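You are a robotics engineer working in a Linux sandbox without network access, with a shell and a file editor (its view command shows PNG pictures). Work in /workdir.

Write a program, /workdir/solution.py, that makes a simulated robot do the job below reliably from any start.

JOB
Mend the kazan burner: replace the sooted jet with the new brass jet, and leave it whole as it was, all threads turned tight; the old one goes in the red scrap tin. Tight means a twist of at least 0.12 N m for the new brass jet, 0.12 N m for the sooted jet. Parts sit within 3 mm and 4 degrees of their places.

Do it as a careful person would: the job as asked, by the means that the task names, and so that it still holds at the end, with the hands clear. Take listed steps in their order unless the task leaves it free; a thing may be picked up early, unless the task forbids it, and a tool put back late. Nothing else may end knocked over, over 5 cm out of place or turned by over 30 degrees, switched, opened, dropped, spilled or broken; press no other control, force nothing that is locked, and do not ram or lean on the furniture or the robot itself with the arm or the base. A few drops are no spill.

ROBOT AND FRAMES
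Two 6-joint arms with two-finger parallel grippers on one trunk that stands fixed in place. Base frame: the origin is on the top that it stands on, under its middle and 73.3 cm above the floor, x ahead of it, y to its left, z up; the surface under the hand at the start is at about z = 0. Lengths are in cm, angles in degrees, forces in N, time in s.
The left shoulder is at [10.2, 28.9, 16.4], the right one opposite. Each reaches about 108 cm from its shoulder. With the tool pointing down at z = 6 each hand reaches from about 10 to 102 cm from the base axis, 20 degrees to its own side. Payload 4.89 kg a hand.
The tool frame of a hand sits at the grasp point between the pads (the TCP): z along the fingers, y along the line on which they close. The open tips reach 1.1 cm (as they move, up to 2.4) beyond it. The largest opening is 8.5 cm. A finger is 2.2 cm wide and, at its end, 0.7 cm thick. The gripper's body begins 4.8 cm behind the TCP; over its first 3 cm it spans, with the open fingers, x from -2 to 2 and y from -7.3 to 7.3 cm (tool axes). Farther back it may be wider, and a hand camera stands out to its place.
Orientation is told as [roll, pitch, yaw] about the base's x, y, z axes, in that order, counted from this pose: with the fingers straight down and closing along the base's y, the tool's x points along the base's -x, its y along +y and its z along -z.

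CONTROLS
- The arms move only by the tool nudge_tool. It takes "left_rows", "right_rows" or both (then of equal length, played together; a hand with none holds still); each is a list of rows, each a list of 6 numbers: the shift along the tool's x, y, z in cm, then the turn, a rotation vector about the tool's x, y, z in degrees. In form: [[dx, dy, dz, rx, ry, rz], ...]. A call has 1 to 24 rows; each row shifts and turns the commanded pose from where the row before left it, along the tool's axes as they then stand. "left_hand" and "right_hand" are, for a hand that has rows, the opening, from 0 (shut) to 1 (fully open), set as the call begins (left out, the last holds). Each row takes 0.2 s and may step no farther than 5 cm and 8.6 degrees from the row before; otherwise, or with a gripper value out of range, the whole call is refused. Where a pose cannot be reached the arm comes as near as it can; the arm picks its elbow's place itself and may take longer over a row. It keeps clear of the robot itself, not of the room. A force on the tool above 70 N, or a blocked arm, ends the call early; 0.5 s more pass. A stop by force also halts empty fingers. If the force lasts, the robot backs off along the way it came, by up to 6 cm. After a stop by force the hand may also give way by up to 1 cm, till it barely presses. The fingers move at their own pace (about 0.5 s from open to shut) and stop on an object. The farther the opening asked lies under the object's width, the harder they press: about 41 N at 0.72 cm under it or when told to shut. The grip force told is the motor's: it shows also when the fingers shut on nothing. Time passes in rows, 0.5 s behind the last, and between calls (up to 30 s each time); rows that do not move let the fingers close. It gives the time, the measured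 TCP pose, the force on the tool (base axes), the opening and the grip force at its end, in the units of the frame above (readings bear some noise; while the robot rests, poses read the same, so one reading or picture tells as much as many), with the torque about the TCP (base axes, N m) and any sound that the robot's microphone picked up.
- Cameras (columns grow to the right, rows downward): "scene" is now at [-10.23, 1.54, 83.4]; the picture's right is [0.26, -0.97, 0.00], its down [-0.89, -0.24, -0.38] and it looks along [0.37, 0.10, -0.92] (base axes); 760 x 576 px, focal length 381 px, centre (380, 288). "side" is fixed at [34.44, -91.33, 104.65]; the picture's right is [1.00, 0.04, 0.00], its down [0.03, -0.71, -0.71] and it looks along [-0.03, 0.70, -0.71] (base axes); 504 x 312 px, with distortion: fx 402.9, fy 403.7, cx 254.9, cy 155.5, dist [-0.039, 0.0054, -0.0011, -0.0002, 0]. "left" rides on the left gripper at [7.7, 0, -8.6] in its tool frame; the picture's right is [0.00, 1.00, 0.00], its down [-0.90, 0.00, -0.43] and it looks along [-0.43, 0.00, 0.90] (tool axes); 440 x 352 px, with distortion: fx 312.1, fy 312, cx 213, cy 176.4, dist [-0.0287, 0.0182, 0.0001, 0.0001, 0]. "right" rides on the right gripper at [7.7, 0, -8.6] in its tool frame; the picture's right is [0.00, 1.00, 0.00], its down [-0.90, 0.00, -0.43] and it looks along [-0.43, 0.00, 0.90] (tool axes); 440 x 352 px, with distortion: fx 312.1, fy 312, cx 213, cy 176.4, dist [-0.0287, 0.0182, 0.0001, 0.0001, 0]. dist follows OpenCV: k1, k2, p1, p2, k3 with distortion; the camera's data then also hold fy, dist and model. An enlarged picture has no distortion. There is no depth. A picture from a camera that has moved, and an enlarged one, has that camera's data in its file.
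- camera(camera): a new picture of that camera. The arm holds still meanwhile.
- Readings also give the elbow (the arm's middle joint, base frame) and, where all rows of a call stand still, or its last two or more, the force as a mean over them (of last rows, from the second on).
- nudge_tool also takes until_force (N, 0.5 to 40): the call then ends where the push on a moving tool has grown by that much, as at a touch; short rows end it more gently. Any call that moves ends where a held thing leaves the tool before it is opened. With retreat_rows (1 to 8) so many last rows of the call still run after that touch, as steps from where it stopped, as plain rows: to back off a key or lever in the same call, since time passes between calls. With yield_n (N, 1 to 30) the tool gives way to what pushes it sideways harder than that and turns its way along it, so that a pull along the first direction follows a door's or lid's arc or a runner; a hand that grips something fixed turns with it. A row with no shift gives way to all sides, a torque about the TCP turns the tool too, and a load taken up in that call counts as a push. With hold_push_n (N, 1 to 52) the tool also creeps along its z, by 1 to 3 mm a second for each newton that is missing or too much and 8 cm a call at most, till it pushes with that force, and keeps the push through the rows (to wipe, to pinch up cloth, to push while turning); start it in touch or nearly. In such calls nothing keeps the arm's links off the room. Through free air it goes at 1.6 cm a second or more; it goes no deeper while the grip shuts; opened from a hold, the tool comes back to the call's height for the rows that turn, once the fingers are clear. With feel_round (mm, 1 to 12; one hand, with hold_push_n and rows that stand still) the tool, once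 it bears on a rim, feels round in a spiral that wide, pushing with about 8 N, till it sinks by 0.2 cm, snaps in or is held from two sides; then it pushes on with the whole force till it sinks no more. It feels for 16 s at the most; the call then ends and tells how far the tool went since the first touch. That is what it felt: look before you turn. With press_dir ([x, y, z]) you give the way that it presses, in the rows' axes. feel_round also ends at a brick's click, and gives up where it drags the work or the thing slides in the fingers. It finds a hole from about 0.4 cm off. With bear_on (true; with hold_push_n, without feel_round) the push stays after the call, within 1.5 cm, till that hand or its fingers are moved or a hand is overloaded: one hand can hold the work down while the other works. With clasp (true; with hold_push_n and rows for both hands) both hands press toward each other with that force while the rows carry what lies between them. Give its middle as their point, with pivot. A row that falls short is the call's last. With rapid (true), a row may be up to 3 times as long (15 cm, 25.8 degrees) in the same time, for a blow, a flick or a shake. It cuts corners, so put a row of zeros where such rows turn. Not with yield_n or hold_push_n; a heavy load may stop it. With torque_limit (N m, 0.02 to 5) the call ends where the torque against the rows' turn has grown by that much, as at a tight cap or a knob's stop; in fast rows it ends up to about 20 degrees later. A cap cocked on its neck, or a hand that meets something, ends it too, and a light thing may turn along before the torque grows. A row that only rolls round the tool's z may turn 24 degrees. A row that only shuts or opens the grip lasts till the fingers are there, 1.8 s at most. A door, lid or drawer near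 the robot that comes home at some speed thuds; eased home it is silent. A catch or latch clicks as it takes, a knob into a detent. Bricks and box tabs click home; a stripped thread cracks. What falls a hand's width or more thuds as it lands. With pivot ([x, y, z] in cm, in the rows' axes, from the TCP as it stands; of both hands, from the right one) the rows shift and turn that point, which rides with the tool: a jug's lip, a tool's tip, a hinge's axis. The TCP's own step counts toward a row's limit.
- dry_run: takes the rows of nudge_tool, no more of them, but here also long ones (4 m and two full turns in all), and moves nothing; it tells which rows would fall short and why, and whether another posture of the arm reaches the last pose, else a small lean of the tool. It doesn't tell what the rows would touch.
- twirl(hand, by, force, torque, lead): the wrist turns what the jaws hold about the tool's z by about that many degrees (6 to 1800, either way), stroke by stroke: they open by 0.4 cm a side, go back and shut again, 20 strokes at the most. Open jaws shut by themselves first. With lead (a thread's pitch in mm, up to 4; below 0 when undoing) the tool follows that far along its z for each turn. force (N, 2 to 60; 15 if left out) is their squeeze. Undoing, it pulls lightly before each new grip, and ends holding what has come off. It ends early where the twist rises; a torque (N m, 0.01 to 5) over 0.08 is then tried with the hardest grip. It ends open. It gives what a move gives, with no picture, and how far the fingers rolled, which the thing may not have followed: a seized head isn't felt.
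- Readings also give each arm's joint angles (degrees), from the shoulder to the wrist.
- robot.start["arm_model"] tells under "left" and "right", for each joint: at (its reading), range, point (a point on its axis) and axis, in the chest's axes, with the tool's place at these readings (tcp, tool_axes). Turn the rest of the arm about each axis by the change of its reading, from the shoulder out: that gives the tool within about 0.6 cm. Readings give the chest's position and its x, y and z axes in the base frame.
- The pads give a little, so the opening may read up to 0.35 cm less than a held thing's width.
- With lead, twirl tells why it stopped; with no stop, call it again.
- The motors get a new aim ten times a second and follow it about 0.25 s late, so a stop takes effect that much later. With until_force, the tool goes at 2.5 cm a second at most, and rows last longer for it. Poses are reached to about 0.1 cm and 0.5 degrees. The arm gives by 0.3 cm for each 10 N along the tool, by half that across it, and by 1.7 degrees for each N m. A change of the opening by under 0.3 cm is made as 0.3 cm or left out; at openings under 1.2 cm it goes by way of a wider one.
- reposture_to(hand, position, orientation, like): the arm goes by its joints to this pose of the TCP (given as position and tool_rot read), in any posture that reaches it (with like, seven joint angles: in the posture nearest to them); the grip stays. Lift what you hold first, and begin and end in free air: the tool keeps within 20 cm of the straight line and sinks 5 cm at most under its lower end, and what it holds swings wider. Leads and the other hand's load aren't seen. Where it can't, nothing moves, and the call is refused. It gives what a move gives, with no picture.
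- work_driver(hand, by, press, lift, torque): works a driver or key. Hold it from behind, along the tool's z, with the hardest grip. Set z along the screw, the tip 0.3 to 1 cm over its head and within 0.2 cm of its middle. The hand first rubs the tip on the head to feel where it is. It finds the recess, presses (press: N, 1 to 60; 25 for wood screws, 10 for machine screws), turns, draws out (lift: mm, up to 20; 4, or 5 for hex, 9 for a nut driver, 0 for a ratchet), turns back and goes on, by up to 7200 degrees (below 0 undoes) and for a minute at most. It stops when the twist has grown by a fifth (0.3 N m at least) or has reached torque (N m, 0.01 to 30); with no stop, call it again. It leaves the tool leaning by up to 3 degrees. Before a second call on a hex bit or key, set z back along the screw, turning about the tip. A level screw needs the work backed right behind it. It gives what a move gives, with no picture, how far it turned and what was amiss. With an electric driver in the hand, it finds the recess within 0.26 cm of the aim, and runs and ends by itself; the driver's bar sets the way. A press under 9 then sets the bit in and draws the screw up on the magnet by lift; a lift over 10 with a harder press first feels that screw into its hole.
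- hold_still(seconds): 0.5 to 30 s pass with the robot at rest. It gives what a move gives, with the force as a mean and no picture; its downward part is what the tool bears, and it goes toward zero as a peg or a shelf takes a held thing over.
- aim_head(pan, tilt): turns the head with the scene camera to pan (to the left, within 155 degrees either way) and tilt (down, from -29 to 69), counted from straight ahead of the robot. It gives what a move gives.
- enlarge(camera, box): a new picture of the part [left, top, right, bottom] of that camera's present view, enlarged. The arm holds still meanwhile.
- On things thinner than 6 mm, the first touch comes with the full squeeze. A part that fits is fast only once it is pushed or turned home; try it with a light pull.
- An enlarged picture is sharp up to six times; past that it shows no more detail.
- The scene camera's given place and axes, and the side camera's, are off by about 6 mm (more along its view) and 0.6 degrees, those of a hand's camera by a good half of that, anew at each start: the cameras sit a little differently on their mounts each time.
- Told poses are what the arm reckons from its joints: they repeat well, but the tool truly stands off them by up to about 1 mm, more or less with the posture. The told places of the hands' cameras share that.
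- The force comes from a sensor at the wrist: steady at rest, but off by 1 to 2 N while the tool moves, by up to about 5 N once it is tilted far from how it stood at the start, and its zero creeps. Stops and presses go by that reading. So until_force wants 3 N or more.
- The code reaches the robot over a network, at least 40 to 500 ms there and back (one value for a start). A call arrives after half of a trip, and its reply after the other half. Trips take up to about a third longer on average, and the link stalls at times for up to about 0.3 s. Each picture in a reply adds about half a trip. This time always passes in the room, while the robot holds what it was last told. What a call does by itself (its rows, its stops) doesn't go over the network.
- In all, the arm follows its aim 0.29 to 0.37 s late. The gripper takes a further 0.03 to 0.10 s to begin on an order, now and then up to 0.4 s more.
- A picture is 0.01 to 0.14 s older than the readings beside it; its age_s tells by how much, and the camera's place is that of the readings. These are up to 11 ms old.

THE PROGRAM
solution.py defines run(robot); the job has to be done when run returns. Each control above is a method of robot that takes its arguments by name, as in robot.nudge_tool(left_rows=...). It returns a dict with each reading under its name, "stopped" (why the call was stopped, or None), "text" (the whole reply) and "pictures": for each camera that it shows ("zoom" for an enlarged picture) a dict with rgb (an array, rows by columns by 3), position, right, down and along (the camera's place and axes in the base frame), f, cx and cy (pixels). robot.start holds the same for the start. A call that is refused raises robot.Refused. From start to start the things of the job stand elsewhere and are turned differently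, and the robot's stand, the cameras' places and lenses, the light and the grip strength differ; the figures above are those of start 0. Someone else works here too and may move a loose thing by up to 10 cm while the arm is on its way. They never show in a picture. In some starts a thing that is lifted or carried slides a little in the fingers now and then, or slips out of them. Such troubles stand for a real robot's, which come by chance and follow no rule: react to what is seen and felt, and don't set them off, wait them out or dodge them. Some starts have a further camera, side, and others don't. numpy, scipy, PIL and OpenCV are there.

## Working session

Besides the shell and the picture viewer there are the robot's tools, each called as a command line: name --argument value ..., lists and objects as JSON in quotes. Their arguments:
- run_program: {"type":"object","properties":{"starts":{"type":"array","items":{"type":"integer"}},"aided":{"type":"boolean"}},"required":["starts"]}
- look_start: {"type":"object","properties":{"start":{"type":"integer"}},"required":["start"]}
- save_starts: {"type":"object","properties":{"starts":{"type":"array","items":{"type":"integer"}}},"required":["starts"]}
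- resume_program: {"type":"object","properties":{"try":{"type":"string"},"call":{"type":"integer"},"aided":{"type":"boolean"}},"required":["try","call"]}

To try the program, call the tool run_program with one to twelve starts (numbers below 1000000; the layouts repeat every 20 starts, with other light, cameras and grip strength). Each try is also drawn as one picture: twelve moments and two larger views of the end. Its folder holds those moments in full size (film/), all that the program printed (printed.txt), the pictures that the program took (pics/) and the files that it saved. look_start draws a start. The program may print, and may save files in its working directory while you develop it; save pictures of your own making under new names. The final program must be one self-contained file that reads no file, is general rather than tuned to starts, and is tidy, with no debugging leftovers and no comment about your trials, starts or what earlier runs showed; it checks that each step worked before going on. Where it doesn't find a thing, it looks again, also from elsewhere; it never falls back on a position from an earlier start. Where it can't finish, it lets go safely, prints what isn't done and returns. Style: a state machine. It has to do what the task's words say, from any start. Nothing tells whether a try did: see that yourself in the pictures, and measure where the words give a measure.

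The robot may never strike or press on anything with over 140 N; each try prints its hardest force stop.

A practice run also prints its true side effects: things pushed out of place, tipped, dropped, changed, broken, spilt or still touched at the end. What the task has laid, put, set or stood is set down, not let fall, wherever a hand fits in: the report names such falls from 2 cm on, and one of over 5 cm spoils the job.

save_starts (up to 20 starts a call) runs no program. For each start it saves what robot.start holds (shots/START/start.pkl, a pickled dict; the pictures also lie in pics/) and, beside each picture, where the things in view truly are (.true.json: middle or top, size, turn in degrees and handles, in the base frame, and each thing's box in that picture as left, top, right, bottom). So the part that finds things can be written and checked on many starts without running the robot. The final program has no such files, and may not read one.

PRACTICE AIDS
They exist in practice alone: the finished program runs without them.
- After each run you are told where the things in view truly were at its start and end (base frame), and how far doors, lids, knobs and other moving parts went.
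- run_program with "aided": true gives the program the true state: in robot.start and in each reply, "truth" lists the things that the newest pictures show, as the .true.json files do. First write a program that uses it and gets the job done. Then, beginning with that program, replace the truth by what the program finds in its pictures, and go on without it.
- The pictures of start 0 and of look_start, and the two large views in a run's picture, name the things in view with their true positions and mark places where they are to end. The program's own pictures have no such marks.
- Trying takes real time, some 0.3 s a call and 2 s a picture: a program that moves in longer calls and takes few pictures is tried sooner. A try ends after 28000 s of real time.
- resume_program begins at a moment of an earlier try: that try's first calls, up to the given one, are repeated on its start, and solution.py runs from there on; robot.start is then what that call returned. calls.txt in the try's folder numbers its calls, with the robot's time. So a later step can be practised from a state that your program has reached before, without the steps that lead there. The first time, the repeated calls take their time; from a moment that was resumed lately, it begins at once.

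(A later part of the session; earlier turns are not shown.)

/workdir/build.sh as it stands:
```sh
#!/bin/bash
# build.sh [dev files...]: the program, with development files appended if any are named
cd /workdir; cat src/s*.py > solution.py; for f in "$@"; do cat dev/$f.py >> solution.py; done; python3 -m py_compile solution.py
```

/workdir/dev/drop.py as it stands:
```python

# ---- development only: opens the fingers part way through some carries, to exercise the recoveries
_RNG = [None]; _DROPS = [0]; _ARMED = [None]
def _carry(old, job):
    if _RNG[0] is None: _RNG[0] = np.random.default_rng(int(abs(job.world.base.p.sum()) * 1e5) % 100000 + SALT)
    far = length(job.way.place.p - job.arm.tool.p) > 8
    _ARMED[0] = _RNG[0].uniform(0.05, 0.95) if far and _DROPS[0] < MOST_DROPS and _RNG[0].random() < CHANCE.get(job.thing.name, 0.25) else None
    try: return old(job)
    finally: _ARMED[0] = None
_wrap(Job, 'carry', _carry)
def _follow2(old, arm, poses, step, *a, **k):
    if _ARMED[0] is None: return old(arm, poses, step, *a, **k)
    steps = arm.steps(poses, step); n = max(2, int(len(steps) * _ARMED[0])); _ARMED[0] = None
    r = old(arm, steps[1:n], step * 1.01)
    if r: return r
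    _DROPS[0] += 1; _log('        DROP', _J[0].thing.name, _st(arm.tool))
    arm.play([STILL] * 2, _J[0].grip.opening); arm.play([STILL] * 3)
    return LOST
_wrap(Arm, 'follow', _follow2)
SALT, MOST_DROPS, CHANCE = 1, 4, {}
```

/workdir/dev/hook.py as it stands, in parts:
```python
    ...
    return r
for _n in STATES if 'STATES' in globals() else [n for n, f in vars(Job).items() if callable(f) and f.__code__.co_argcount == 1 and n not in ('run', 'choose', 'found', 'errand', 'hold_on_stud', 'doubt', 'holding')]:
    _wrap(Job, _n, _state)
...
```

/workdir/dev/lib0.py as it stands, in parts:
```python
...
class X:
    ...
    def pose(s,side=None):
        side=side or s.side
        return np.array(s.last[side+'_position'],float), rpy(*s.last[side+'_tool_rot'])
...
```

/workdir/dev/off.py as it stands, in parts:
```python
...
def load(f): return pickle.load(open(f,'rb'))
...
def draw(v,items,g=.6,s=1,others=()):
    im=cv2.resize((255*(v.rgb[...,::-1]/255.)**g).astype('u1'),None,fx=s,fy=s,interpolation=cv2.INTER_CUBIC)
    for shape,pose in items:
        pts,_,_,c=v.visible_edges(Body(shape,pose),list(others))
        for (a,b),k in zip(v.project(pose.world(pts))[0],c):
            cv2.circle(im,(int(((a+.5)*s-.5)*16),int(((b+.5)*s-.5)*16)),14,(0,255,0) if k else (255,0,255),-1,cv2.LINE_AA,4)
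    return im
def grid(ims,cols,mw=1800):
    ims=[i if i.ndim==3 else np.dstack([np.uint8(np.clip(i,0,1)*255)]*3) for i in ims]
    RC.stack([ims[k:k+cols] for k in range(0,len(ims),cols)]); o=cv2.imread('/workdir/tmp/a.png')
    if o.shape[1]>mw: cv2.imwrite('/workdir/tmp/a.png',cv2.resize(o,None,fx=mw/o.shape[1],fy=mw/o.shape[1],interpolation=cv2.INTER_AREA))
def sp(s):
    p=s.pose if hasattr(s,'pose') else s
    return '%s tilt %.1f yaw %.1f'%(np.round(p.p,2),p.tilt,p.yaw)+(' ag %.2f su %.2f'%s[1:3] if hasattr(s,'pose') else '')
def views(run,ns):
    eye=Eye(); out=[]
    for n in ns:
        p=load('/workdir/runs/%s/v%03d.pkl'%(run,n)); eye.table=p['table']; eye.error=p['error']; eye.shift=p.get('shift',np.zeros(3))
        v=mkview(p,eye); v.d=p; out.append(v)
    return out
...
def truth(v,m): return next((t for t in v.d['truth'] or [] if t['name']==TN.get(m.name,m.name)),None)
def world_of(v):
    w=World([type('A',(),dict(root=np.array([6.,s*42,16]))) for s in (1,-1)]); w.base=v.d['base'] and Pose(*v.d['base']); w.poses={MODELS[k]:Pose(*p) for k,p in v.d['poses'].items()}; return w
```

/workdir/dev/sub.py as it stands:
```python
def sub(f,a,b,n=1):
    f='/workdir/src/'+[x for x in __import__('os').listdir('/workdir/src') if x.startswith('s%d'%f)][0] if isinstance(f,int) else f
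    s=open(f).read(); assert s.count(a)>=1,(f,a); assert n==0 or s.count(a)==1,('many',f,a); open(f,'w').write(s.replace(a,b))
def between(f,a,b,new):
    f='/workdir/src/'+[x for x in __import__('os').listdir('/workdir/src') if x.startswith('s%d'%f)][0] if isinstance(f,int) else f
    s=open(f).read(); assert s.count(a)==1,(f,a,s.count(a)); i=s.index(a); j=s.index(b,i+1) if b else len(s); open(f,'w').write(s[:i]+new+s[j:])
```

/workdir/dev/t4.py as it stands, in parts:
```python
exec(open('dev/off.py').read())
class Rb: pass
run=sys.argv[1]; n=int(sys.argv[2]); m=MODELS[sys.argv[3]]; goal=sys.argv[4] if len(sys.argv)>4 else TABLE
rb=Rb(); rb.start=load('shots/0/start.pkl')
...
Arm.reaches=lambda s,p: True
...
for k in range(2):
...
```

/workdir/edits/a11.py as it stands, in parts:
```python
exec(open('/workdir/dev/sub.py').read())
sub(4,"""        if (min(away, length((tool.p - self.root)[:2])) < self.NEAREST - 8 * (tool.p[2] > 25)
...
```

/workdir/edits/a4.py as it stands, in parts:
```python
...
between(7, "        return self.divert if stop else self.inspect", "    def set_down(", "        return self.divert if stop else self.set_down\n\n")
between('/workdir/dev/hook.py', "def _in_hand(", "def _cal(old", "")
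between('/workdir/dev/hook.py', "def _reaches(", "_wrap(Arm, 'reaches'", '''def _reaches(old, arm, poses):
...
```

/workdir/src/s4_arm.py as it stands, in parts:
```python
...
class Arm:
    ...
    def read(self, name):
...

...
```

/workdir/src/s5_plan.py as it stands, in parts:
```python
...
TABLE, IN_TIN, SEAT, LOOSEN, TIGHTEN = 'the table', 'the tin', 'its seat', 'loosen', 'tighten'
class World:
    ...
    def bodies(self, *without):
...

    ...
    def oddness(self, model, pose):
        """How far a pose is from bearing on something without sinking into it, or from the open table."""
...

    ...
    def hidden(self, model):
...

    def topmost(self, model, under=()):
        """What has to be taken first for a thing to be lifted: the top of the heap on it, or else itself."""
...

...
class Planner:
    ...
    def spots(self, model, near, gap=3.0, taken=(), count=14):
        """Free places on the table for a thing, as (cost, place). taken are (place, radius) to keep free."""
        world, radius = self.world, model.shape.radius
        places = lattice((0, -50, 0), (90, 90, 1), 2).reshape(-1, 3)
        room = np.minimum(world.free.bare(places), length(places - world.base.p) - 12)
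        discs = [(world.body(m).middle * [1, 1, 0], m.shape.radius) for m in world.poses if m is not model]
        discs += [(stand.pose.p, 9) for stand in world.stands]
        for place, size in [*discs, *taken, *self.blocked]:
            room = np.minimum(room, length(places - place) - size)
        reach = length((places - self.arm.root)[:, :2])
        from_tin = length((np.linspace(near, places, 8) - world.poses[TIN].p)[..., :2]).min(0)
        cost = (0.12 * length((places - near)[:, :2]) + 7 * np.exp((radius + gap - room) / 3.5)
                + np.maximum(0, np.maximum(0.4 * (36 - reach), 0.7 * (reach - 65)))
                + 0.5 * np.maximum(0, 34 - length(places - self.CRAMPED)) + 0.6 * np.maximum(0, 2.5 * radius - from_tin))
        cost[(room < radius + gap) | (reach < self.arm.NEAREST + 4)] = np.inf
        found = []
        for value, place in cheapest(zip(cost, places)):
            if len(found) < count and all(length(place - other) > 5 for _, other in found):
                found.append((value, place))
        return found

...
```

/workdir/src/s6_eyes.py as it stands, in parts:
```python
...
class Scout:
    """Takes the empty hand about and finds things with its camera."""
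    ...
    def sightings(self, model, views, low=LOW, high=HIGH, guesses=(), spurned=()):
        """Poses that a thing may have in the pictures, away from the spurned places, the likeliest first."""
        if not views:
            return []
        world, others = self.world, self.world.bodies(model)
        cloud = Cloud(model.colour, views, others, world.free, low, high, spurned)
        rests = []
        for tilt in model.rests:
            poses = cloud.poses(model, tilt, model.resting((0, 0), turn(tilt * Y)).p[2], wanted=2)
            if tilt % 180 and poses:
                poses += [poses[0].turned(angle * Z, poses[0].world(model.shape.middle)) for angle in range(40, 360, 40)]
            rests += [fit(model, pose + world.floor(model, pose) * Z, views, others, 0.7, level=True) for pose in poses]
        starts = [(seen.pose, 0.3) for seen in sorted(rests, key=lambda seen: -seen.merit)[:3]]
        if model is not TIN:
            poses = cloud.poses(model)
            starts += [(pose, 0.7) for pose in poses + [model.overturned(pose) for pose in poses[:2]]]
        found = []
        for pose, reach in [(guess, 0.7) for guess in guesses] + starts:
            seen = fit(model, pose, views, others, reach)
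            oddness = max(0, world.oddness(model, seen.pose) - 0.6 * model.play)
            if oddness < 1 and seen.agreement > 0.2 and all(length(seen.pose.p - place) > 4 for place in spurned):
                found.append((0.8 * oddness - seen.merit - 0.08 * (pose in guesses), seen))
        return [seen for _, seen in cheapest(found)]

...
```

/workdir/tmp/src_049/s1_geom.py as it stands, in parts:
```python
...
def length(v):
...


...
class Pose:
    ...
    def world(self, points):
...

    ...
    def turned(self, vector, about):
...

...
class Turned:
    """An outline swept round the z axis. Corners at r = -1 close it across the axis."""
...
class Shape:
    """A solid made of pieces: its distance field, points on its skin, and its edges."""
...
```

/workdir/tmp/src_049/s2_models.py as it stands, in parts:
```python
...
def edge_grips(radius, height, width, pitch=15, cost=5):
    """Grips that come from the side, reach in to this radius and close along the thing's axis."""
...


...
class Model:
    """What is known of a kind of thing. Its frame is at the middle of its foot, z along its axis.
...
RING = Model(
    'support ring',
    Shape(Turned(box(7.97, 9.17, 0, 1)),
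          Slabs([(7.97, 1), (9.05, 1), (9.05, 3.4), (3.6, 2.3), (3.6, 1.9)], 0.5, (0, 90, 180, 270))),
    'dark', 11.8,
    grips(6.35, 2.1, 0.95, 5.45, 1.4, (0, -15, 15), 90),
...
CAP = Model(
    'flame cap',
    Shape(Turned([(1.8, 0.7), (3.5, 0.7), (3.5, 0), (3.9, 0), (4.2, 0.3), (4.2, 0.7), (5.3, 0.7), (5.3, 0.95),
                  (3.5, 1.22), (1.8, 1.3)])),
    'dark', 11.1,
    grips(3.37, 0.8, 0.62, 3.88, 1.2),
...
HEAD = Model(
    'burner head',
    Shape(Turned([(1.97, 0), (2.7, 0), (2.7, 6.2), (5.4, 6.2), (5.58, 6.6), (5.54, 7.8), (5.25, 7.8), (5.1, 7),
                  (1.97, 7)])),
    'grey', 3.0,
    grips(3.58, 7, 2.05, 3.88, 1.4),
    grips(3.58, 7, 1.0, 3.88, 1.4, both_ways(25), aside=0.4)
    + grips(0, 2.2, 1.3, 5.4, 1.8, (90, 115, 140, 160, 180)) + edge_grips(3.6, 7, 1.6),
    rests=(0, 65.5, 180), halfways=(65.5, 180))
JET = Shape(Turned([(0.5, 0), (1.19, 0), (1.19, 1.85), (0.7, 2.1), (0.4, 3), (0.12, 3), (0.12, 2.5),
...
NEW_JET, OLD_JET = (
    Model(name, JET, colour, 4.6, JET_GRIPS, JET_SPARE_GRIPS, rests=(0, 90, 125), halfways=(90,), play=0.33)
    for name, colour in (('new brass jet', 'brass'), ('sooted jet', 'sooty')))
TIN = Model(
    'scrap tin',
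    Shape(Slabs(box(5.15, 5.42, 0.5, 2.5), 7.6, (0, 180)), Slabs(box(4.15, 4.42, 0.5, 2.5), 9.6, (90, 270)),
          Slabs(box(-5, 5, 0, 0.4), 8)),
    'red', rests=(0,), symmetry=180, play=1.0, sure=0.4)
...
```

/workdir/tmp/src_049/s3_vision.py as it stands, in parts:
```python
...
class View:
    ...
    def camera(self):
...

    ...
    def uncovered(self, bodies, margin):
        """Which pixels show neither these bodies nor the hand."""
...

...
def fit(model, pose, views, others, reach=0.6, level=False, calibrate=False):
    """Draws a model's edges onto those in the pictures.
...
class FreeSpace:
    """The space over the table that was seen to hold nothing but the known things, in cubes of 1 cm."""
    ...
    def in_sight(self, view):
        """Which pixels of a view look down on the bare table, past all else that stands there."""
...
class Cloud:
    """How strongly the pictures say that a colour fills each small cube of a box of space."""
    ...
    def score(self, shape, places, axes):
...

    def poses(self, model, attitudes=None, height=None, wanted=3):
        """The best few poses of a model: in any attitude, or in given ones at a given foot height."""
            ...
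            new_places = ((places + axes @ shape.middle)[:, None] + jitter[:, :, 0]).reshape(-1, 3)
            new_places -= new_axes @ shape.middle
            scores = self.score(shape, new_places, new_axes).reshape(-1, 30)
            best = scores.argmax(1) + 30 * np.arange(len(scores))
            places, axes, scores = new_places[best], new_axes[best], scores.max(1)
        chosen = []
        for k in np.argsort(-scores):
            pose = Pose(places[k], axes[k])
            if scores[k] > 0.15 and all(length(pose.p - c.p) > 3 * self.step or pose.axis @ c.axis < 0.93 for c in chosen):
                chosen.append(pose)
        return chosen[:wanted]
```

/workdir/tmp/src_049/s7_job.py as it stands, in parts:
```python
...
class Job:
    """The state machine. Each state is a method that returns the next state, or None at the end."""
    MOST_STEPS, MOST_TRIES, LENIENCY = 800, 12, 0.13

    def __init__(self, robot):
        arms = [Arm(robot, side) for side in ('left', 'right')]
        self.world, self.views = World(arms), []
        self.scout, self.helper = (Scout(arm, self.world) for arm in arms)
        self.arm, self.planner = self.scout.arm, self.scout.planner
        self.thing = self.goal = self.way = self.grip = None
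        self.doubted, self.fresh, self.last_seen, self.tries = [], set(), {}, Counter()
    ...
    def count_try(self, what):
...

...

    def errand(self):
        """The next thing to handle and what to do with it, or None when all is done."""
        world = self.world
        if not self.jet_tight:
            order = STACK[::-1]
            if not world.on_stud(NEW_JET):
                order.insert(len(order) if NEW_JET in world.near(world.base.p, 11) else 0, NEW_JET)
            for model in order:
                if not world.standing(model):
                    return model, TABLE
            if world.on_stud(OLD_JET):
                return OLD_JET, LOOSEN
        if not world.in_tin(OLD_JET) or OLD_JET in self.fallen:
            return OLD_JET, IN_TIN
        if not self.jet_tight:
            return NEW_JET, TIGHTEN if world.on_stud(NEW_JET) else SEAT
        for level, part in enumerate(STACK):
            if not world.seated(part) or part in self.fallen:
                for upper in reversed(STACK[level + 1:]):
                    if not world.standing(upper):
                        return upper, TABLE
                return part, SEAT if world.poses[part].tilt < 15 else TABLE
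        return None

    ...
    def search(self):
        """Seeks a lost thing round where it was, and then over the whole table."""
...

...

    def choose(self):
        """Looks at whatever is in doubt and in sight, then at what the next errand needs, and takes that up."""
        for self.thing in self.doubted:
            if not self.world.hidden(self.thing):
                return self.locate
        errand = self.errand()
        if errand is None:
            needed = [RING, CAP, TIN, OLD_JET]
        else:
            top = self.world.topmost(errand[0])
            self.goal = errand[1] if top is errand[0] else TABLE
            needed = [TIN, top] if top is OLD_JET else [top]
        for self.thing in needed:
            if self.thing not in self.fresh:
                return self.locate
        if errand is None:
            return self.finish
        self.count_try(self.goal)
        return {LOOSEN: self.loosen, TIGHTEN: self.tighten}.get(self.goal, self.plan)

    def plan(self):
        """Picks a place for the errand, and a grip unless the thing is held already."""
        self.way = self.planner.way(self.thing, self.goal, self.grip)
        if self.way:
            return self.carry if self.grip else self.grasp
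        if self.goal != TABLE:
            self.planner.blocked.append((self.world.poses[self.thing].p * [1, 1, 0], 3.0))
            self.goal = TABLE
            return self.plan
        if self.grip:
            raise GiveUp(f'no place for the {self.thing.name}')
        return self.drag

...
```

View /workdir/tmp/a.png

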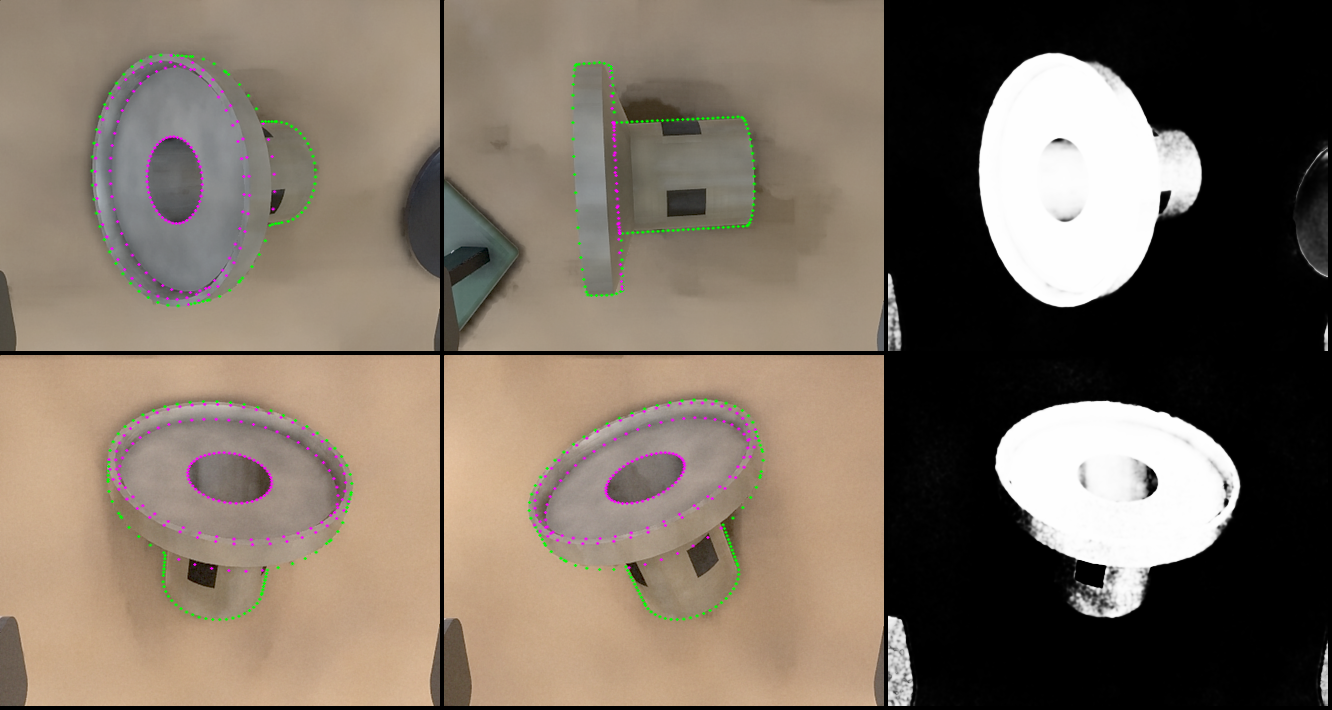

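```bash
cd /workdir && cat > dev/t10.py <<'E'
exec(open('dev/off.py').read())
import re
cases=[]
for f in sorted(glob.glob('runs/04[5-9]_start*/log.txt')):
    got=set()
    for m in re.finditer(r'seen v(\d+)-(\d+) burner head \w+ \(([^)]*)\) t([\d.]+) y\S+ ag ([\d.]+).*true t(\d+)',open(f).read()):
        t=float(m.group(4)); k=round(t/30)
        if (abs(t-int(m.group(6)))<3 or t>170) and k not in got and (t>50 or len(cases)%4==0): got.add(k); cases.append((f.split('/')[1],int(m.group(2))))
data=[]
for run,n in cases:
    vs=views(run,[n-1,n]); w=world_of(vs[0]); w.poses.pop(HEAD,None)
    fs=FreeSpace.__new__(FreeSpace); vars(fs).update(load('runs/%s/free.pkl'%run)); w.free=fs
    sc=Scout.__new__(Scout); sc.world=w; c=vs[0].camera.p; 
    line=re.search(r'seen v\d+-%d burner head \w+ \(([^)]*)\)'%n,open('runs/%s/log.txt'%run).read()); c=np.array(line.group(1).split(),float)
    s=sc.sightings(HEAD,vs,c-13,c+13)
    if s: data.append((vs,s[0].pose,w.bodies(HEAD)))
print([round(d[1].tilt) for d in data])
def ev(c,zr,rr,zb,ro=5.58,rt=2.7):
    m=Model('h',Shape(Turned([(1.97,0),(rt,0),(rt,c),(rr,zr),(ro,zb),(ro-.04,7.8),(5.25,7.8),(5.1,7),(1.97,7)])),'grey')
    r=np.array([fit(m,p,vs,o,.25)[1:] for vs,p,o in data]); return r
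print('old',ev(6.2,6.2,5.4,6.6).mean(0))
x=[5.5,6.5,5.4,6.7,5.58,2.7]; best=ev(*x).sum(1).mean()
for it in range(2):
    for k,st in enumerate((.25,.12,.2,.1,.05,.04)):
        for sg in (1,-1):
            while True:
                y=list(x); y[k]+=sg*st
                if y[1]>y[3] or y[2]>y[4]: break
                v=ev(*y).sum(1).mean()
                if v>best+.002: best,x=v,y
                else: break
    print(np.round(x,2),best)
print(ev(*x)[:,0].round(2), ev(6.2,6.2,5.4,6.6)[:,0].round(2))
E
timeout 560 python3 dev/t10.py
```

```text
[75, 67, 179, 66, 1, 179, 65]
old [0.62372161 0.52205004]
[5.75 6.5  5.4  6.6  5.63 2.62] 1.2761595466133737
[5.75 6.5  5.4  6.6  5.63 2.62] 1.2761595466133737
[0.34 0.94 0.69 0.58 0.78 0.7  0.77] [0.33 0.77 0.76 0.45 0.77 0.67 0.62]
```

```bash
cd /workdir && cat > edits/a12.py <<'E'
exec(open('/workdir/dev/sub.py').read())
sub(2,"(2.7, 6.2), (5.4, 6.2), (5.58, 6.6)","(2.66, 5.7), (5.4, 6.5), (5.6, 6.6)")
sub(2,"edge_grips(3.6, 7, 1.6)","edge_grips(3.6, 6.92, 1.75)")
sub(2,"rests=(0, 65.5, 180), halfways=(65.5, 180)","rests=(0, 66.2, 180), halfways=(66.2, 180)")
sub(3,"""            if scores[k] > 0.15 and all(length(pose.p - c.p) > 3 * self.step or pose.axis @ c.axis < 0.93 for c in chosen):
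""","""            novel = all(length(pose.p - other.p) > 3 * self.step or pose.axis @ other.axis < 0.93 for other in chosen)
            if scores[k] > 0.15 and novel:
""")
sub(5,"""        cost = (0.12 * length((places - near)[:, :2]) + 7 * np.exp((radius + gap - room) / 3.5)
                + np.maximum(0, np.maximum(0.4 * (36 - reach), 0.7 * (reach - 65)))
                + 0.5 * np.maximum(0, 34 - length(places - self.CRAMPED)) + 0.6 * np.maximum(0, 2.5 * radius - from_tin))
""","""        flaws = [0.4 * (36 - reach), 0.7 * (reach - 65), 0.5 * (34 - length(places - self.CRAMPED)),
                 0.6 * (2.5 * radius - from_tin), 7 * np.exp((radius + gap - room) / 3.5)]
        cost = 0.12 * length((places - near)[:, :2]) + np.maximum(flaws, 0).sum(0)
""")
sub(6,"""                poses += [poses[0].turned(angle * Z, poses[0].world(model.shape.middle)) for angle in range(40, 360, 40)]
""","""                middle = poses[0].world(model.shape.middle)
                poses += [poses[0].turned(angle * Z, middle) for angle in range(40, 360, 40)]
""")
between(7,"    def choose(self):","    def plan(self):",'''    def choose(self):
        """Looks at whatever is in doubt and in sight, then at what the next errand needs, and takes that up."""
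        self.thing = next((model for model in self.doubted if not self.world.hidden(model)), None)
        if self.thing:
            return self.locate
        errand = self.errand()
        if errand is None:
            return self.refresh(RING, CAP, TIN, OLD_JET) or self.finish
        self.thing = self.world.topmost(errand[0])
        self.goal = errand[1] if self.thing is errand[0] else TABLE
        needed = [TIN, OLD_JET] if self.thing is OLD_JET else [self.thing]
        return self.refresh(*needed) or self.begin

    def begin(self):
        self.count_try(self.goal)
        return {LOOSEN: self.loosen, TIGHTEN: self.tighten}.get(self.goal, self.plan)

''')
sub(7,"    def errand(self):",'''    def refresh(self, *models):
        """The state that looks at the first of these not seen since the hand last touched anything, or None."""
        for model in models:
            if model not in self.fresh:
                self.thing = model
                return self.locate
        return None

    def errand(self):''')
sub(7,"MOST_STEPS, MOST_TRIES, LENIENCY = 800","MOST_STEPS, MOST_TRIES, LENIENCY = 900")
sub('/workdir/dev/hook.py',"'choose', 'found',","'choose', 'found', 'begin', 'refresh',")
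sub('/workdir/dev/drop.py',"SALT, MOST_DROPS, CHANCE = 1,","SALT, MOST_DROPS, CHANCE = 2,")
E
python3 edits/a12.py; awk 'length>120{print FILENAME":"FNR": "length}' src/*.py; python3 dev/t9.py 049_start27 | tail -1; python3 dev/t4.py 049_start32 54 "burner head" 2>&1 | tail -5 | cut -c1-200; ./build.sh hook drop; rm -rf tmp/src_051; cp -r src tmp/src_051
```

```text
   brass jet [64. 32.]   port ring [58. 56.]   flame cap [36. 62.]   lame ring [58. 16.]   rner head [42. 36.]
Traceback (most recent call last):
  File "/workdir/dev/t4.py", line 7, in <module>
    sc=Scout(Arm(rb,"left"),w); c=np.array(truth(v[-1],m)['centre']); s=m.shape.radius
                                           ~~~~~~~~~~~~~~^^^^^^^^^^
TypeError: 'NoneType' object is not subscriptable
```

run_program --starts '[27,32,40,41,42,43,44,46,48,51,53,58]' --aided true

```text
start 27: the program ran to its end; ended at 1311 s after 643 calls; force stops 0; side effects: none; picture: runs/051_start27/film.png
truly, at the start (base frame, cm): burner head middle [32.0, 10.0, 6.9], turned -90.0 degrees; brass flame ring middle [32.0, 10.0, 10.9], turned -90.0 degrees; flame cap middle [32.0, 10.0, 11.8], turned -90.0 degrees; kazan support ring middle [32.0, 10.0, 13.5], turned -90.0 degrees; new brass jet middle [33.5, -21.9, 1.2], turned -52.0 degrees; gorelka scrap top [30.7, -10.4, 0.4], turned -97.0 degrees; leaflet middle [48.8, -22.5, 13.3], turned -87.0 degrees; red scrap tin middle [30.7, -10.4, 1.3], turned -97.0 degrees
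truly, at the end (base frame, cm): burner head middle [32.0, 10.0, 6.9], turned 53.0 degrees; brass flame ring middle [32.0, 10.0, 10.9], turned -86.0 degrees; flame cap middle [32.0, 9.9, 11.8], turned -89.0 degrees; kazan support ring middle [31.9, 10.1, 13.5], turned 180.0 degrees; new brass jet middle [32.0, 10.0, 6.1], turned -170.0 degrees; sooted jet middle [30.8, -10.5, 1.9], turned -52.0 degrees; gorelka scrap top [30.7, -10.4, 0.4], turned -97.0 degrees; red scrap tin middle [30.7, -10.4, 1.3], turned -97.0 degrees; leaflet middle [48.8, -22.5, 13.3], turned -87.0 degrees
The burner is whole again with the new jet tight, and the old jet is in the tin.

start 32: the program ran to its end; ended at 1369 s after 928 calls; force stops 0; side effects: none; picture: runs/051_start32/film.png
truly, at the start (base frame, cm): burner head middle [32.0, 10.0, 6.9], turned -90.0 degrees; brass flame ring middle [32.0, 10.0, 10.9], turned -90.0 degrees; flame cap middle [32.0, 10.0, 11.8], turned -90.0 degrees; kazan support ring middle [32.0, 10.0, 13.5], turned -90.0 degrees; new brass jet middle [14.1, -11.2, 1.2], turned -139.0 degrees; gorelka scrap top [27.8, -8.6, 0.4], turned 48.0 degrees; leaflet middle [55.9, -7.2, 13.3], turned -99.0 degrees; red scrap tin middle [27.8, -8.6, 1.3], turned 48.0 degrees
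truly, at the end (base frame, cm): burner head middle [32.0, 10.0, 6.9], turned -90.0 degrees; brass flame ring middle [32.0, 10.0, 10.9], turned -90.0 degrees; flame cap middle [34.5, 15.3, 12.7], turned -92.0 degrees; kazan support ring middle [30.0, -30.0, 1.7], turned -90.0 degrees; sooted jet middle [32.0, 10.0, 6.1], turned -90.0 degrees; gorelka scrap top [27.8, -8.6, 0.4], turned 48.0 degrees
Stopped (flame cap: no success with "search"). Not done: the new jet is not tight on the burner; the old jet is not in the tin; the flame cap is not in its place; the support ring is not in its place.

start 40: the program ran to its end; ended at 1472 s after 709 calls; force stops 0; side effects: none; picture: runs/051_start40/film.png
truly, at the start (base frame, cm): burner head middle [37.0, 15.0, 6.9], turned -90.0 degrees; brass flame ring middle [37.0, 15.0, 10.9], turned -90.0 degrees; flame cap middle [37.0, 15.0, 11.8], turned -90.0 degrees; kazan support ring middle [37.0, 15.0, 13.5], turned -90.0 degrees; new brass jet middle [20.9, -0.3, 1.2], turned 26.0 degrees; gorelka scrap top [28.2, -11.5, 0.4], turned 38.0 degrees; leaflet middle [52.6, -19.3, 13.3], turned -105.0 degrees; red scrap tin middle [28.2, -11.5, 1.3], turned 38.0 degrees
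truly, at the end (base frame, cm): burner head middle [37.0, 15.0, 6.9], turned -89.0 degrees; brass flame ring middle [37.0, 14.9, 10.9], turned -46.0 degrees; flame cap middle [37.0, 14.8, 11.8], turned -90.0 degrees; kazan support ring middle [37.0, 15.0, 13.5], turned -91.0 degrees; new brass jet middle [37.0, 15.0, 6.1], turned -132.0 degrees; sooted jet middle [28.2, -11.6, 1.9], turned -27.0 degrees; gorelka scrap top [28.2, -11.5, 0.4], turned 38.0 degrees; red scrap tin middle [28.2, -11.5, 1.3], turned 38.0 degrees; leaflet middle [52.6, -19.3, 13.3], turned -105.0 degrees
The burner is whole again with the new jet tight, and the old jet is in the tin.

start 41: the program ran to its end; ended at 1154 s after 567 calls; force stops 0; side effects: none; picture: runs/051_start41/film.png
truly, at the start (base frame, cm): burner head middle [37.0, 15.0, 6.9], turned -90.0 degrees; brass flame ring middle [37.0, 15.0, 10.9], turned -90.0 degrees; flame cap middle [37.0, 15.0, 11.8], turned -90.0 degrees; kazan support ring middle [37.0, 15.0, 13.5], turned -90.0 degrees; new brass jet middle [25.0, 0.0, 1.2], turned -105.0 degrees; gorelka scrap top [29.0, -15.0, 0.4], turned -90.0 degrees; leaflet middle [60.0, -19.1, 13.3], turned -84.0 degrees
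truly, at the end (base frame, cm): burner head middle [37.1, 15.0, 6.9], turned -90.0 degrees; brass flame ring middle [37.0, 15.0, 10.9], turned -90.0 degrees; flame cap middle [37.0, 15.0, 11.8], turned -89.0 degrees; kazan support ring middle [37.0, 14.9, 13.5], turned -90.0 degrees; new brass jet middle [37.0, 15.0, 6.1], turned 134.0 degrees; sooted jet middle [29.1, -15.1, 1.9], turned -80.0 degrees; gorelka scrap top [29.0, -15.0, 0.4], turned -90.0 degrees; red scrap tin middle [29.0, -15.0, 1.3], turned -90.0 degrees; leaflet middle [60.0, -19.1, 13.3], turned -84.0 degrees
The burner is whole again with the new jet tight, and the old jet is in the tin.

start 42: the program ran to its end; ended at 1197 s after 530 calls; force stops 0; side effects: none; picture: runs/051_start42/film.png
truly, at the start (base frame, cm): burner head middle [37.0, 15.0, 6.9], turned -90.0 degrees; brass flame ring middle [37.0, 15.0, 10.9], turned -90.0 degrees; flame cap middle [37.0, 15.0, 11.8], turned -90.0 degrees; kazan support ring middle [37.0, 15.0, 13.5], turned -90.0 degrees; new brass jet middle [27.5, -3.7, 1.2], turned 153.0 degrees; gorelka scrap top [29.0, -15.0, 0.4], turned -90.0 degrees; leaflet middle [65.1, 1.1, 13.3], turned -93.0 degrees
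truly, at the end (base frame, cm): burner head middle [37.0, 15.1, 6.9], turned -94.0 degrees; brass flame ring middle [36.9, 15.1, 10.9], turned -83.0 degrees; flame cap middle [37.0, 15.0, 11.8], turned -90.0 degrees; kazan support ring middle [37.0, 15.0, 13.5], turned -90.0 degrees; new brass jet middle [37.0, 15.0, 6.1], turned -57.0 degrees; sooted jet middle [29.0, -15.0, 1.9], turned -80.0 degrees; gorelka scrap top [29.0, -15.0, 0.4], turned -90.0 degrees; red scrap tin middle [29.0, -15.0, 1.3], turned -90.0 degrees
The burner is whole again with the new jet tight, and the old jet is in the tin.

start 43: the program ran to its end; ended at 1297 s after 614 calls; force stops 0; side effects: none; picture: runs/051_start43/film.png
truly, at the start (base frame, cm): burner head middle [37.0, 5.0, 6.9], turned -90.0 degrees; brass flame ring middle [37.0, 5.0, 10.9], turned -90.0 degrees; flame cap middle [37.0, 5.0, 11.8], turned -90.0 degrees; kazan support ring middle [37.0, 5.0, 13.5], turned -90.0 degrees; new brass jet middle [24.5, -27.3, 1.2], turned -119.0 degrees; gorelka scrap top [20.4, -3.8, 0.4], turned 74.0 degrees; leaflet middle [62.7, -10.7, 13.3], turned -99.0 degrees
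truly, at the end (base frame, cm): burner head middle [37.0, 5.0, 6.9], turned -119.0 degrees; brass flame ring middle [37.0, 5.0, 10.9], turned -86.0 degrees; flame cap middle [37.0, 5.1, 11.8], turned -90.0 degrees; kazan support ring middle [37.0, 4.9, 13.5], turned -90.0 degrees; new brass jet middle [37.0, 5.0, 6.1], turned 24.0 degrees; sooted jet middle [20.4, -3.9, 1.9], turned -91.0 degrees; gorelka scrap top [20.4, -3.8, 0.4], turned 74.0 degrees; red scrap tin middle [20.4, -3.8, 1.3], turned 74.0 degrees
The burner is whole again with the new jet tight, and the old jet is in the tin.

start 44: the program ran to its end; ended at 1164 s after 597 calls; force stops 0; side effects: none; picture: runs/051_start44/film.png
truly, at the start (base frame, cm): burner head middle [37.0, 5.0, 6.9], turned -90.0 degrees; brass flame ring middle [37.0, 5.0, 10.9], turned -90.0 degrees; flame cap middle [37.0, 5.0, 11.8], turned -90.0 degrees; kazan support ring middle [37.0, 5.0, 13.5], turned -90.0 degrees; new brass jet middle [39.5, -9.8, 1.2], turned 104.0 degrees; gorelka scrap top [20.4, -7.9, 0.4], turned -86.0 degrees; leaflet middle [63.5, -15.4, 13.3], turned -97.0 degrees
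truly, at the end (base frame, cm): burner head middle [37.0, 4.9, 6.9], turned 129.0 degrees; brass flame ring middle [37.0, 5.0, 10.9], turned -35.0 degrees; flame cap middle [37.0, 5.1, 11.8], turned -90.0 degrees; kazan support ring middle [37.0, 4.9, 13.5], turned -90.0 degrees; sooted jet middle [20.4, -7.9, 1.9], turned -99.0 degrees; gorelka scrap top [20.4, -7.9, 0.4], turned -86.0 degrees; red scrap tin middle [20.4, -7.9, 1.3], turned -86.0 degrees
The burner is whole again with the new jet tight, and the old jet is in the tin.

start 46: the program ran to its end; ended at 1042 s after 499 calls; force stops 0; side effects: none; picture: runs/051_start46/film.png
truly, at the start (base frame, cm): burner head middle [32.0, 10.0, 6.9], turned -90.0 degrees; brass flame ring middle [32.0, 10.0, 10.9], turned -90.0 degrees; flame cap middle [32.0, 10.0, 11.8], turned -90.0 degrees; kazan support ring middle [32.0, 10.0, 13.5], turned -90.0 degrees; new brass jet middle [30.3, -8.5, 1.2], turned 135.0 degrees; gorelka scrap top [16.0, -14.0, 0.4], turned -15.0 degrees; leaflet middle [59.1, -21.9, 13.3], turned -88.0 degrees
truly, at the end (base frame, cm): burner head middle [32.0, 9.9, 6.9], turned -90.0 degrees; brass flame ring middle [32.0, 10.0, 10.9], turned -106.0 degrees; flame cap middle [32.0, 10.1, 11.8], turned -89.0 degrees; kazan support ring middle [32.0, 9.9, 13.5], turned -90.0 degrees; new brass jet middle [32.0, 10.0, 6.1], turned 55.0 degrees; sooted jet middle [16.0, -14.0, 1.9], turned -139.0 degrees; gorelka scrap top [16.0, -14.0, 0.4], turned -15.0 degrees; red scrap tin middle [16.0, -14.0, 1.3], turned -15.0 degrees
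The burner is whole again with the new jet tight, and the old jet is in the tin.

start 48: the program ran to its end; ended at 1265 s after 624 calls; force stops 0; side effects: none; picture: runs/051_start48/film.png
truly, at the start (base frame, cm): burner head middle [37.0, 15.0, 6.9], turned -90.0 degrees; brass flame ring middle [37.0, 15.0, 10.9], turned -90.0 degrees; flame cap middle [37.0, 15.0, 11.8], turned -90.0 degrees; kazan support ring middle [37.0, 15.0, 13.5], turned -90.0 degrees; new brass jet middle [23.5, 10.2, 1.2], turned -19.0 degrees; gorelka scrap top [29.0, -15.0, 0.4], turned -90.0 degrees; leaflet middle [65.4, -3.5, 13.3], turned -90.0 degrees; red scrap tin middle [29.0, -15.0, 1.3], turned -90.0 degrees
truly, at the end (base frame, cm): burner head middle [37.0, 15.0, 6.9], turned -88.0 degrees; brass flame ring middle [37.0, 15.0, 10.9], turned -88.0 degrees; flame cap middle [37.0, 14.9, 11.8], turned -90.0 degrees; kazan support ring middle [37.0, 14.9, 13.5], turned -90.0 degrees; new brass jet middle [37.0, 15.0, 6.1], turned 3.0 degrees; sooted jet middle [28.8, -15.3, 1.6], turned 30.0 degrees; gorelka scrap top [28.9, -15.2, 0.4], turned -90.0 degrees; red scrap tin middle [28.9, -15.2, 1.3], turned -90.0 degrees
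The burner is whole again with the new jet tight, and the old jet is in the tin.

start 51: the program ran to its end; ended at 1520 s after 677 calls; force stops 0; side effects: none; picture: runs/051_start51/film.png
truly, at the start (base frame, cm): burner head middle [32.0, 10.0, 6.9], turned -90.0 degrees; brass flame ring middle [32.0, 10.0, 10.9], turned -90.0 degrees; flame cap middle [32.0, 10.0, 11.8], turned -90.0 degrees; kazan support ring middle [32.0, 10.0, 13.5], turned -90.0 degrees; new brass jet middle [13.0, 5.3, 1.2], turned 107.0 degrees; gorelka scrap top [13.7, -10.9, 0.4], turned 93.0 degrees; leaflet middle [54.5, -13.0, 13.3], turned -90.0 degrees
truly, at the end (base frame, cm): burner head middle [32.1, 10.0, 6.9], turned -54.0 degrees; brass flame ring middle [32.1, 10.0, 10.9], turned -89.0 degrees; flame cap middle [32.1, 10.1, 11.8], turned -90.0 degrees; kazan support ring middle [31.9, 9.9, 13.5], turned -90.0 degrees; new brass jet middle [32.0, 10.0, 6.1], turned -150.0 degrees; sooted jet middle [13.6, -10.9, 1.9], turned -147.0 degrees; gorelka scrap top [13.7, -10.9, 0.4], turned 93.0 degrees; red scrap tin middle [13.7, -10.9, 1.3], turned 93.0 degrees
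The burner is whole again with the new jet tight, and the old jet is in the tin.

start 53: the program ran to its end; ended at 1036 s after 477 calls; force stops 0; side effects: none; picture: runs/051_start53/film.png
truly, at the start (base frame, cm): burner head middle [37.0, 15.0, 6.9], turned -90.0 degrees; brass flame ring middle [37.0, 15.0, 10.9], turned -90.0 degrees; flame cap middle [37.0, 15.0, 11.8], turned -90.0 degrees; kazan support ring middle [37.0, 15.0, 13.5], turned -90.0 degrees; new brass jet middle [16.4, -6.1, 1.2], turned 37.0 degrees; gorelka scrap top [29.0, -15.0, 0.4], turned -90.0 degrees; leaflet middle [64.6, -20.3, 13.3], turned -90.0 degrees; red scrap tin middle [29.0, -15.0, 1.3], turned -90.0 degrees
truly, at the end (base frame, cm): burner head middle [37.0, 15.1, 6.9], turned -93.0 degrees; brass flame ring middle [37.0, 15.0, 10.9], turned -90.0 degrees; flame cap middle [37.0, 14.9, 11.8], turned -91.0 degrees; kazan support ring middle [36.9, 14.9, 13.5], turned -90.0 degrees; new brass jet middle [37.0, 15.0, 6.1], turned 164.0 degrees; sooted jet middle [29.1, -15.0, 1.9], turned -135.0 degrees; gorelka scrap top [29.0, -15.0, 0.4], turned -90.0 degrees; red scrap tin middle [29.0, -15.0, 1.3], turned -90.0 degrees; leaflet middle [64.6, -20.3, 13.3], turned -90.0 degrees
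The burner is whole again with the new jet tight, and the old jet is in the tin.

start 58: the program ran to its end; ended at 1534 s after 857 calls; force stops 0; side effects: none; picture: runs/051_start58/film.png
truly, at the start (base frame, cm): burner head middle [37.0, 15.0, 6.9], turned -90.0 degrees; brass flame ring middle [37.0, 15.0, 10.9], turned -90.0 degrees; flame cap middle [37.0, 15.0, 11.8], turned -90.0 degrees; kazan support ring middle [37.0, 15.0, 13.5], turned -90.0 degrees; new brass jet middle [19.5, -10.4, 1.2], turned 177.0 degrees; gorelka scrap top [34.0, -4.0, 0.4], turned -86.0 degrees; leaflet middle [61.0, -0.6, 13.3], turned -99.0 degrees; red scrap tin middle [34.0, -4.0, 1.3], turned -86.0 degrees
truly, at the end (base frame, cm): 
The burner is whole again with the new jet tight, and the old jet is in the tin.
```

```bash
cd /workdir; grep -v unreach runs/051_start32/log.txt | sed 's/  */ /g' | cut -c1-150 | awk '/DROP flame cap|lost/{f=1} f' | grep -v " locate " | tail -52 | head -22; python3 - <<'E'
exec(open('dev/off.py').read())
import re
L=open('runs/051_start32/log.txt').read()
n=int(re.search(r'seen v(\d+)-\d+ flame cap False',L).group(1))
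vs=views('051_start32',[n-3,n-2,n-1,n,n+1,n+2]); print(n,truth(vs[0],CAP))
grid([draw(v,[]) for v in vs],3,1200)
E
```

```text
 DROP flame cap (34.49 12.12 17.40) l0.2 s-0
 215 carry flame cap the table cpu4.2 w 5.08 z 17.40
 216 dropped flame cap the table cpu0.0 
 seen v22-23 flame cap False (34.52 18.94 12.18) t80.2 y-75 ag 0.36 su 0.31 err true t4 rival t115 su 0.36
 seen v24-25 flame cap False (38.16 14.75 9.21) t73.2 y-129 ag 0.37 su 0.27 err true t4 rival t13 su 0.22
 seen v26-31 flame cap False (38.50 19.21 11.11) t79.4 y-2 ag 0.40 su 0.31 err true t4 rival t113 su 0.32
 295 search flame cap the table cpu14.2 
 seen v39-40 flame cap False (36.95 16.86 10.46) t75.1 y-45 ag 0.38 su 0.30 err true t4 rival t105 su 0.32
 seen v41-46 flame cap False (35.09 15.80 11.35) t109.6 y12 ag 0.42 su 0.33 err true t4 rival t68 su 0.30
 seen v47-52 flame cap False (44.19 14.89 5.35) t86.2 y-112 ag 0.37 su 0.26 err true t4 rival t94 su 0.27
 421 search flame cap the table cpu23.9 
 seen v56-57 flame cap False (34.24 18.57 11.72) t67.3 y-139 ag 0.34 su 0.30 err true t4 rival t117 su 0.30
 seen v58-63 flame cap False (36.38 15.32 12.25) t100.4 y54 ag 0.40 su 0.39 err true t4 rival t78 su 0.37
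 seen v64-69 flame cap False (37.42 16.87 11.93) t67.5 y-69 ag 0.39 su 0.39 err true t4 rival t81 su 0.36
 513 search flame cap the table cpu18.1 
 seen v77-80 flame cap False (36.32 17.03 10.53) t68.8 y15 ag 0.42 su 0.31 err true t4 rival t112 su 0.32
 seen v81-86 flame cap False (39.64 23.17 1.12) t18.3 y-9 ag 0.26 su 0.28 err true t4 rival t176 su 0.23
 seen v87-92 flame cap False (35.40 16.02 11.05) t105.1 y3 ag 0.36 su 0.32 err true t4 rival t71 su 0.31
 654 search flame cap the table cpu26.9 
 seen v96-97 flame cap False (34.87 18.83 12.10) t80.6 y22 ag 0.34 su 0.29 err true t4 rival t117 su 0.31
 seen v98-99 flame cap False (36.07 10.50 6.72) t98.9 y-129 ag 0.34 su 0.32 err true t4 rival t6 su 0.22
 seen v100-105 flame cap False (37.08 16.91 14.13) t89.7 y-0 ag 0.44 su 0.38 err true t4 rival t64 su 0.37
22 {'name': 'flame cap', 'centre': [34.5, 15.3, 12.7], 'size': [10.6, 10.6, 1.3], 'yaw': -92.0, 'tilt': 4, 'foot_top_z': [11.5, 13.8]}
```

View /workdir/tmp/a.png

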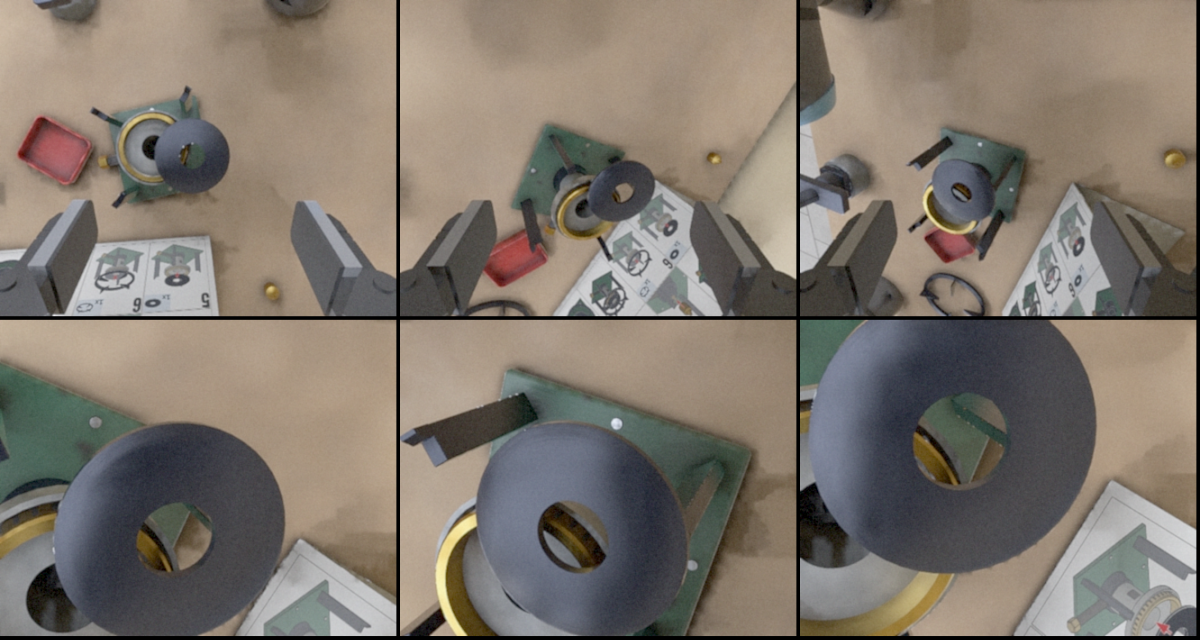

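```bash
cd /workdir && cat > tmp/q.py <<'E'
exec(open('dev/off.py').read())
run='051_start32'; m=CAP
fs=FreeSpace.__new__(FreeSpace); vars(fs).update(load('runs/%s/free.pkl'%run))
c=np.array([34.5,15.3,12.7]); ims=[]
for ns,half in (([19,20,21],28),([22,23],8.5),([32,33,34,35,36,37,38],28)):
    vs=views(run,ns); w=world_of(vs[-1]); w.poses.pop(m,None); w.free=fs
    sc=Scout.__new__(Scout); sc.world=w
    low,high=((*(c[:2]-28),-1),(*(c[:2]+28),19)) if half>20 else (c-half,c+half)
    cl=Cloud(m.colour,vs,w.bodies(m),w.free,low,high)
    g=Pose(c-.65*Z); s=fit(m,g,vs,w.bodies(m),.7); print(ns,'true fit',sp(s),'odd %.2f'%w.oddness(m,s.pose),'score %.2f'%cl.score(m.shape,s.pose.p[None],s.pose.R[None])[0])
    for p in cl.poses(m): print('   ',sp(p),'%.2f'%cl.score(m.shape,p.p[None],p.R[None])[0])
    k=int((12.8-cl.low[2])/cl.step)
    ims+=[cv2.resize(np.float32(x)*.5+.5,(300,300),interpolation=cv2.INTER_NEAREST) for x in (cl.value[:,:,k],cl.value.max(2))]
    if len(ns)==3:
        al=[b for b in w.bodies(m) if b.colour in Cloud.DULL]
        top=[np.dstack([v.share['dark'],v.uncovered(al,.15)*.6,fs.in_sight(v)*.6]) for v in vs]
grid([np.uint8(t*255) for t in top]+ims,3,1100)
E
python3 tmp/q.py
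```

```text
[19, 20, 21] true fit [34.6  15.37 11.95] tilt 4.3 yaw 0.0 ag 0.81 su 0.71 odd 0.10 score 0.43
    [34.85 17.55 12.75] tilt 90.1 yaw 29.2 0.71
    [33.84 18.76 11.9 ] tilt 82.1 yaw -97.0 0.68
    [35.15 17.21 11.27] tilt 97.9 yaw 83.4 0.67
[22, 23] true fit [34.65 15.38 12.04] tilt 3.9 yaw -0.0 ag 0.84 su 0.73 odd 0.05 score 0.35
    [34.69 17.45 11.52] tilt 108.7 yaw -4.9 0.75
    [34.96 18.52  9.35] tilt 68.2 yaw 15.0 0.75
    [34.97 18.89 10.59] tilt 64.9 yaw 17.4 0.71
[32, 33, 34, 35, 36, 37, 38] true fit [34.6  15.37 12.06] tilt 2.9 yaw -0.0 ag 0.78 su 0.66 odd 0.11 score 0.63
    [33.99 18.67 10.55] tilt 85.0 yaw 0.5 0.88
    [37.14 16.58 11.91] tilt 83.7 yaw -143.3 0.87
    [33.53 18.63 13.33] tilt 92.8 yaw -149.6 0.86
```

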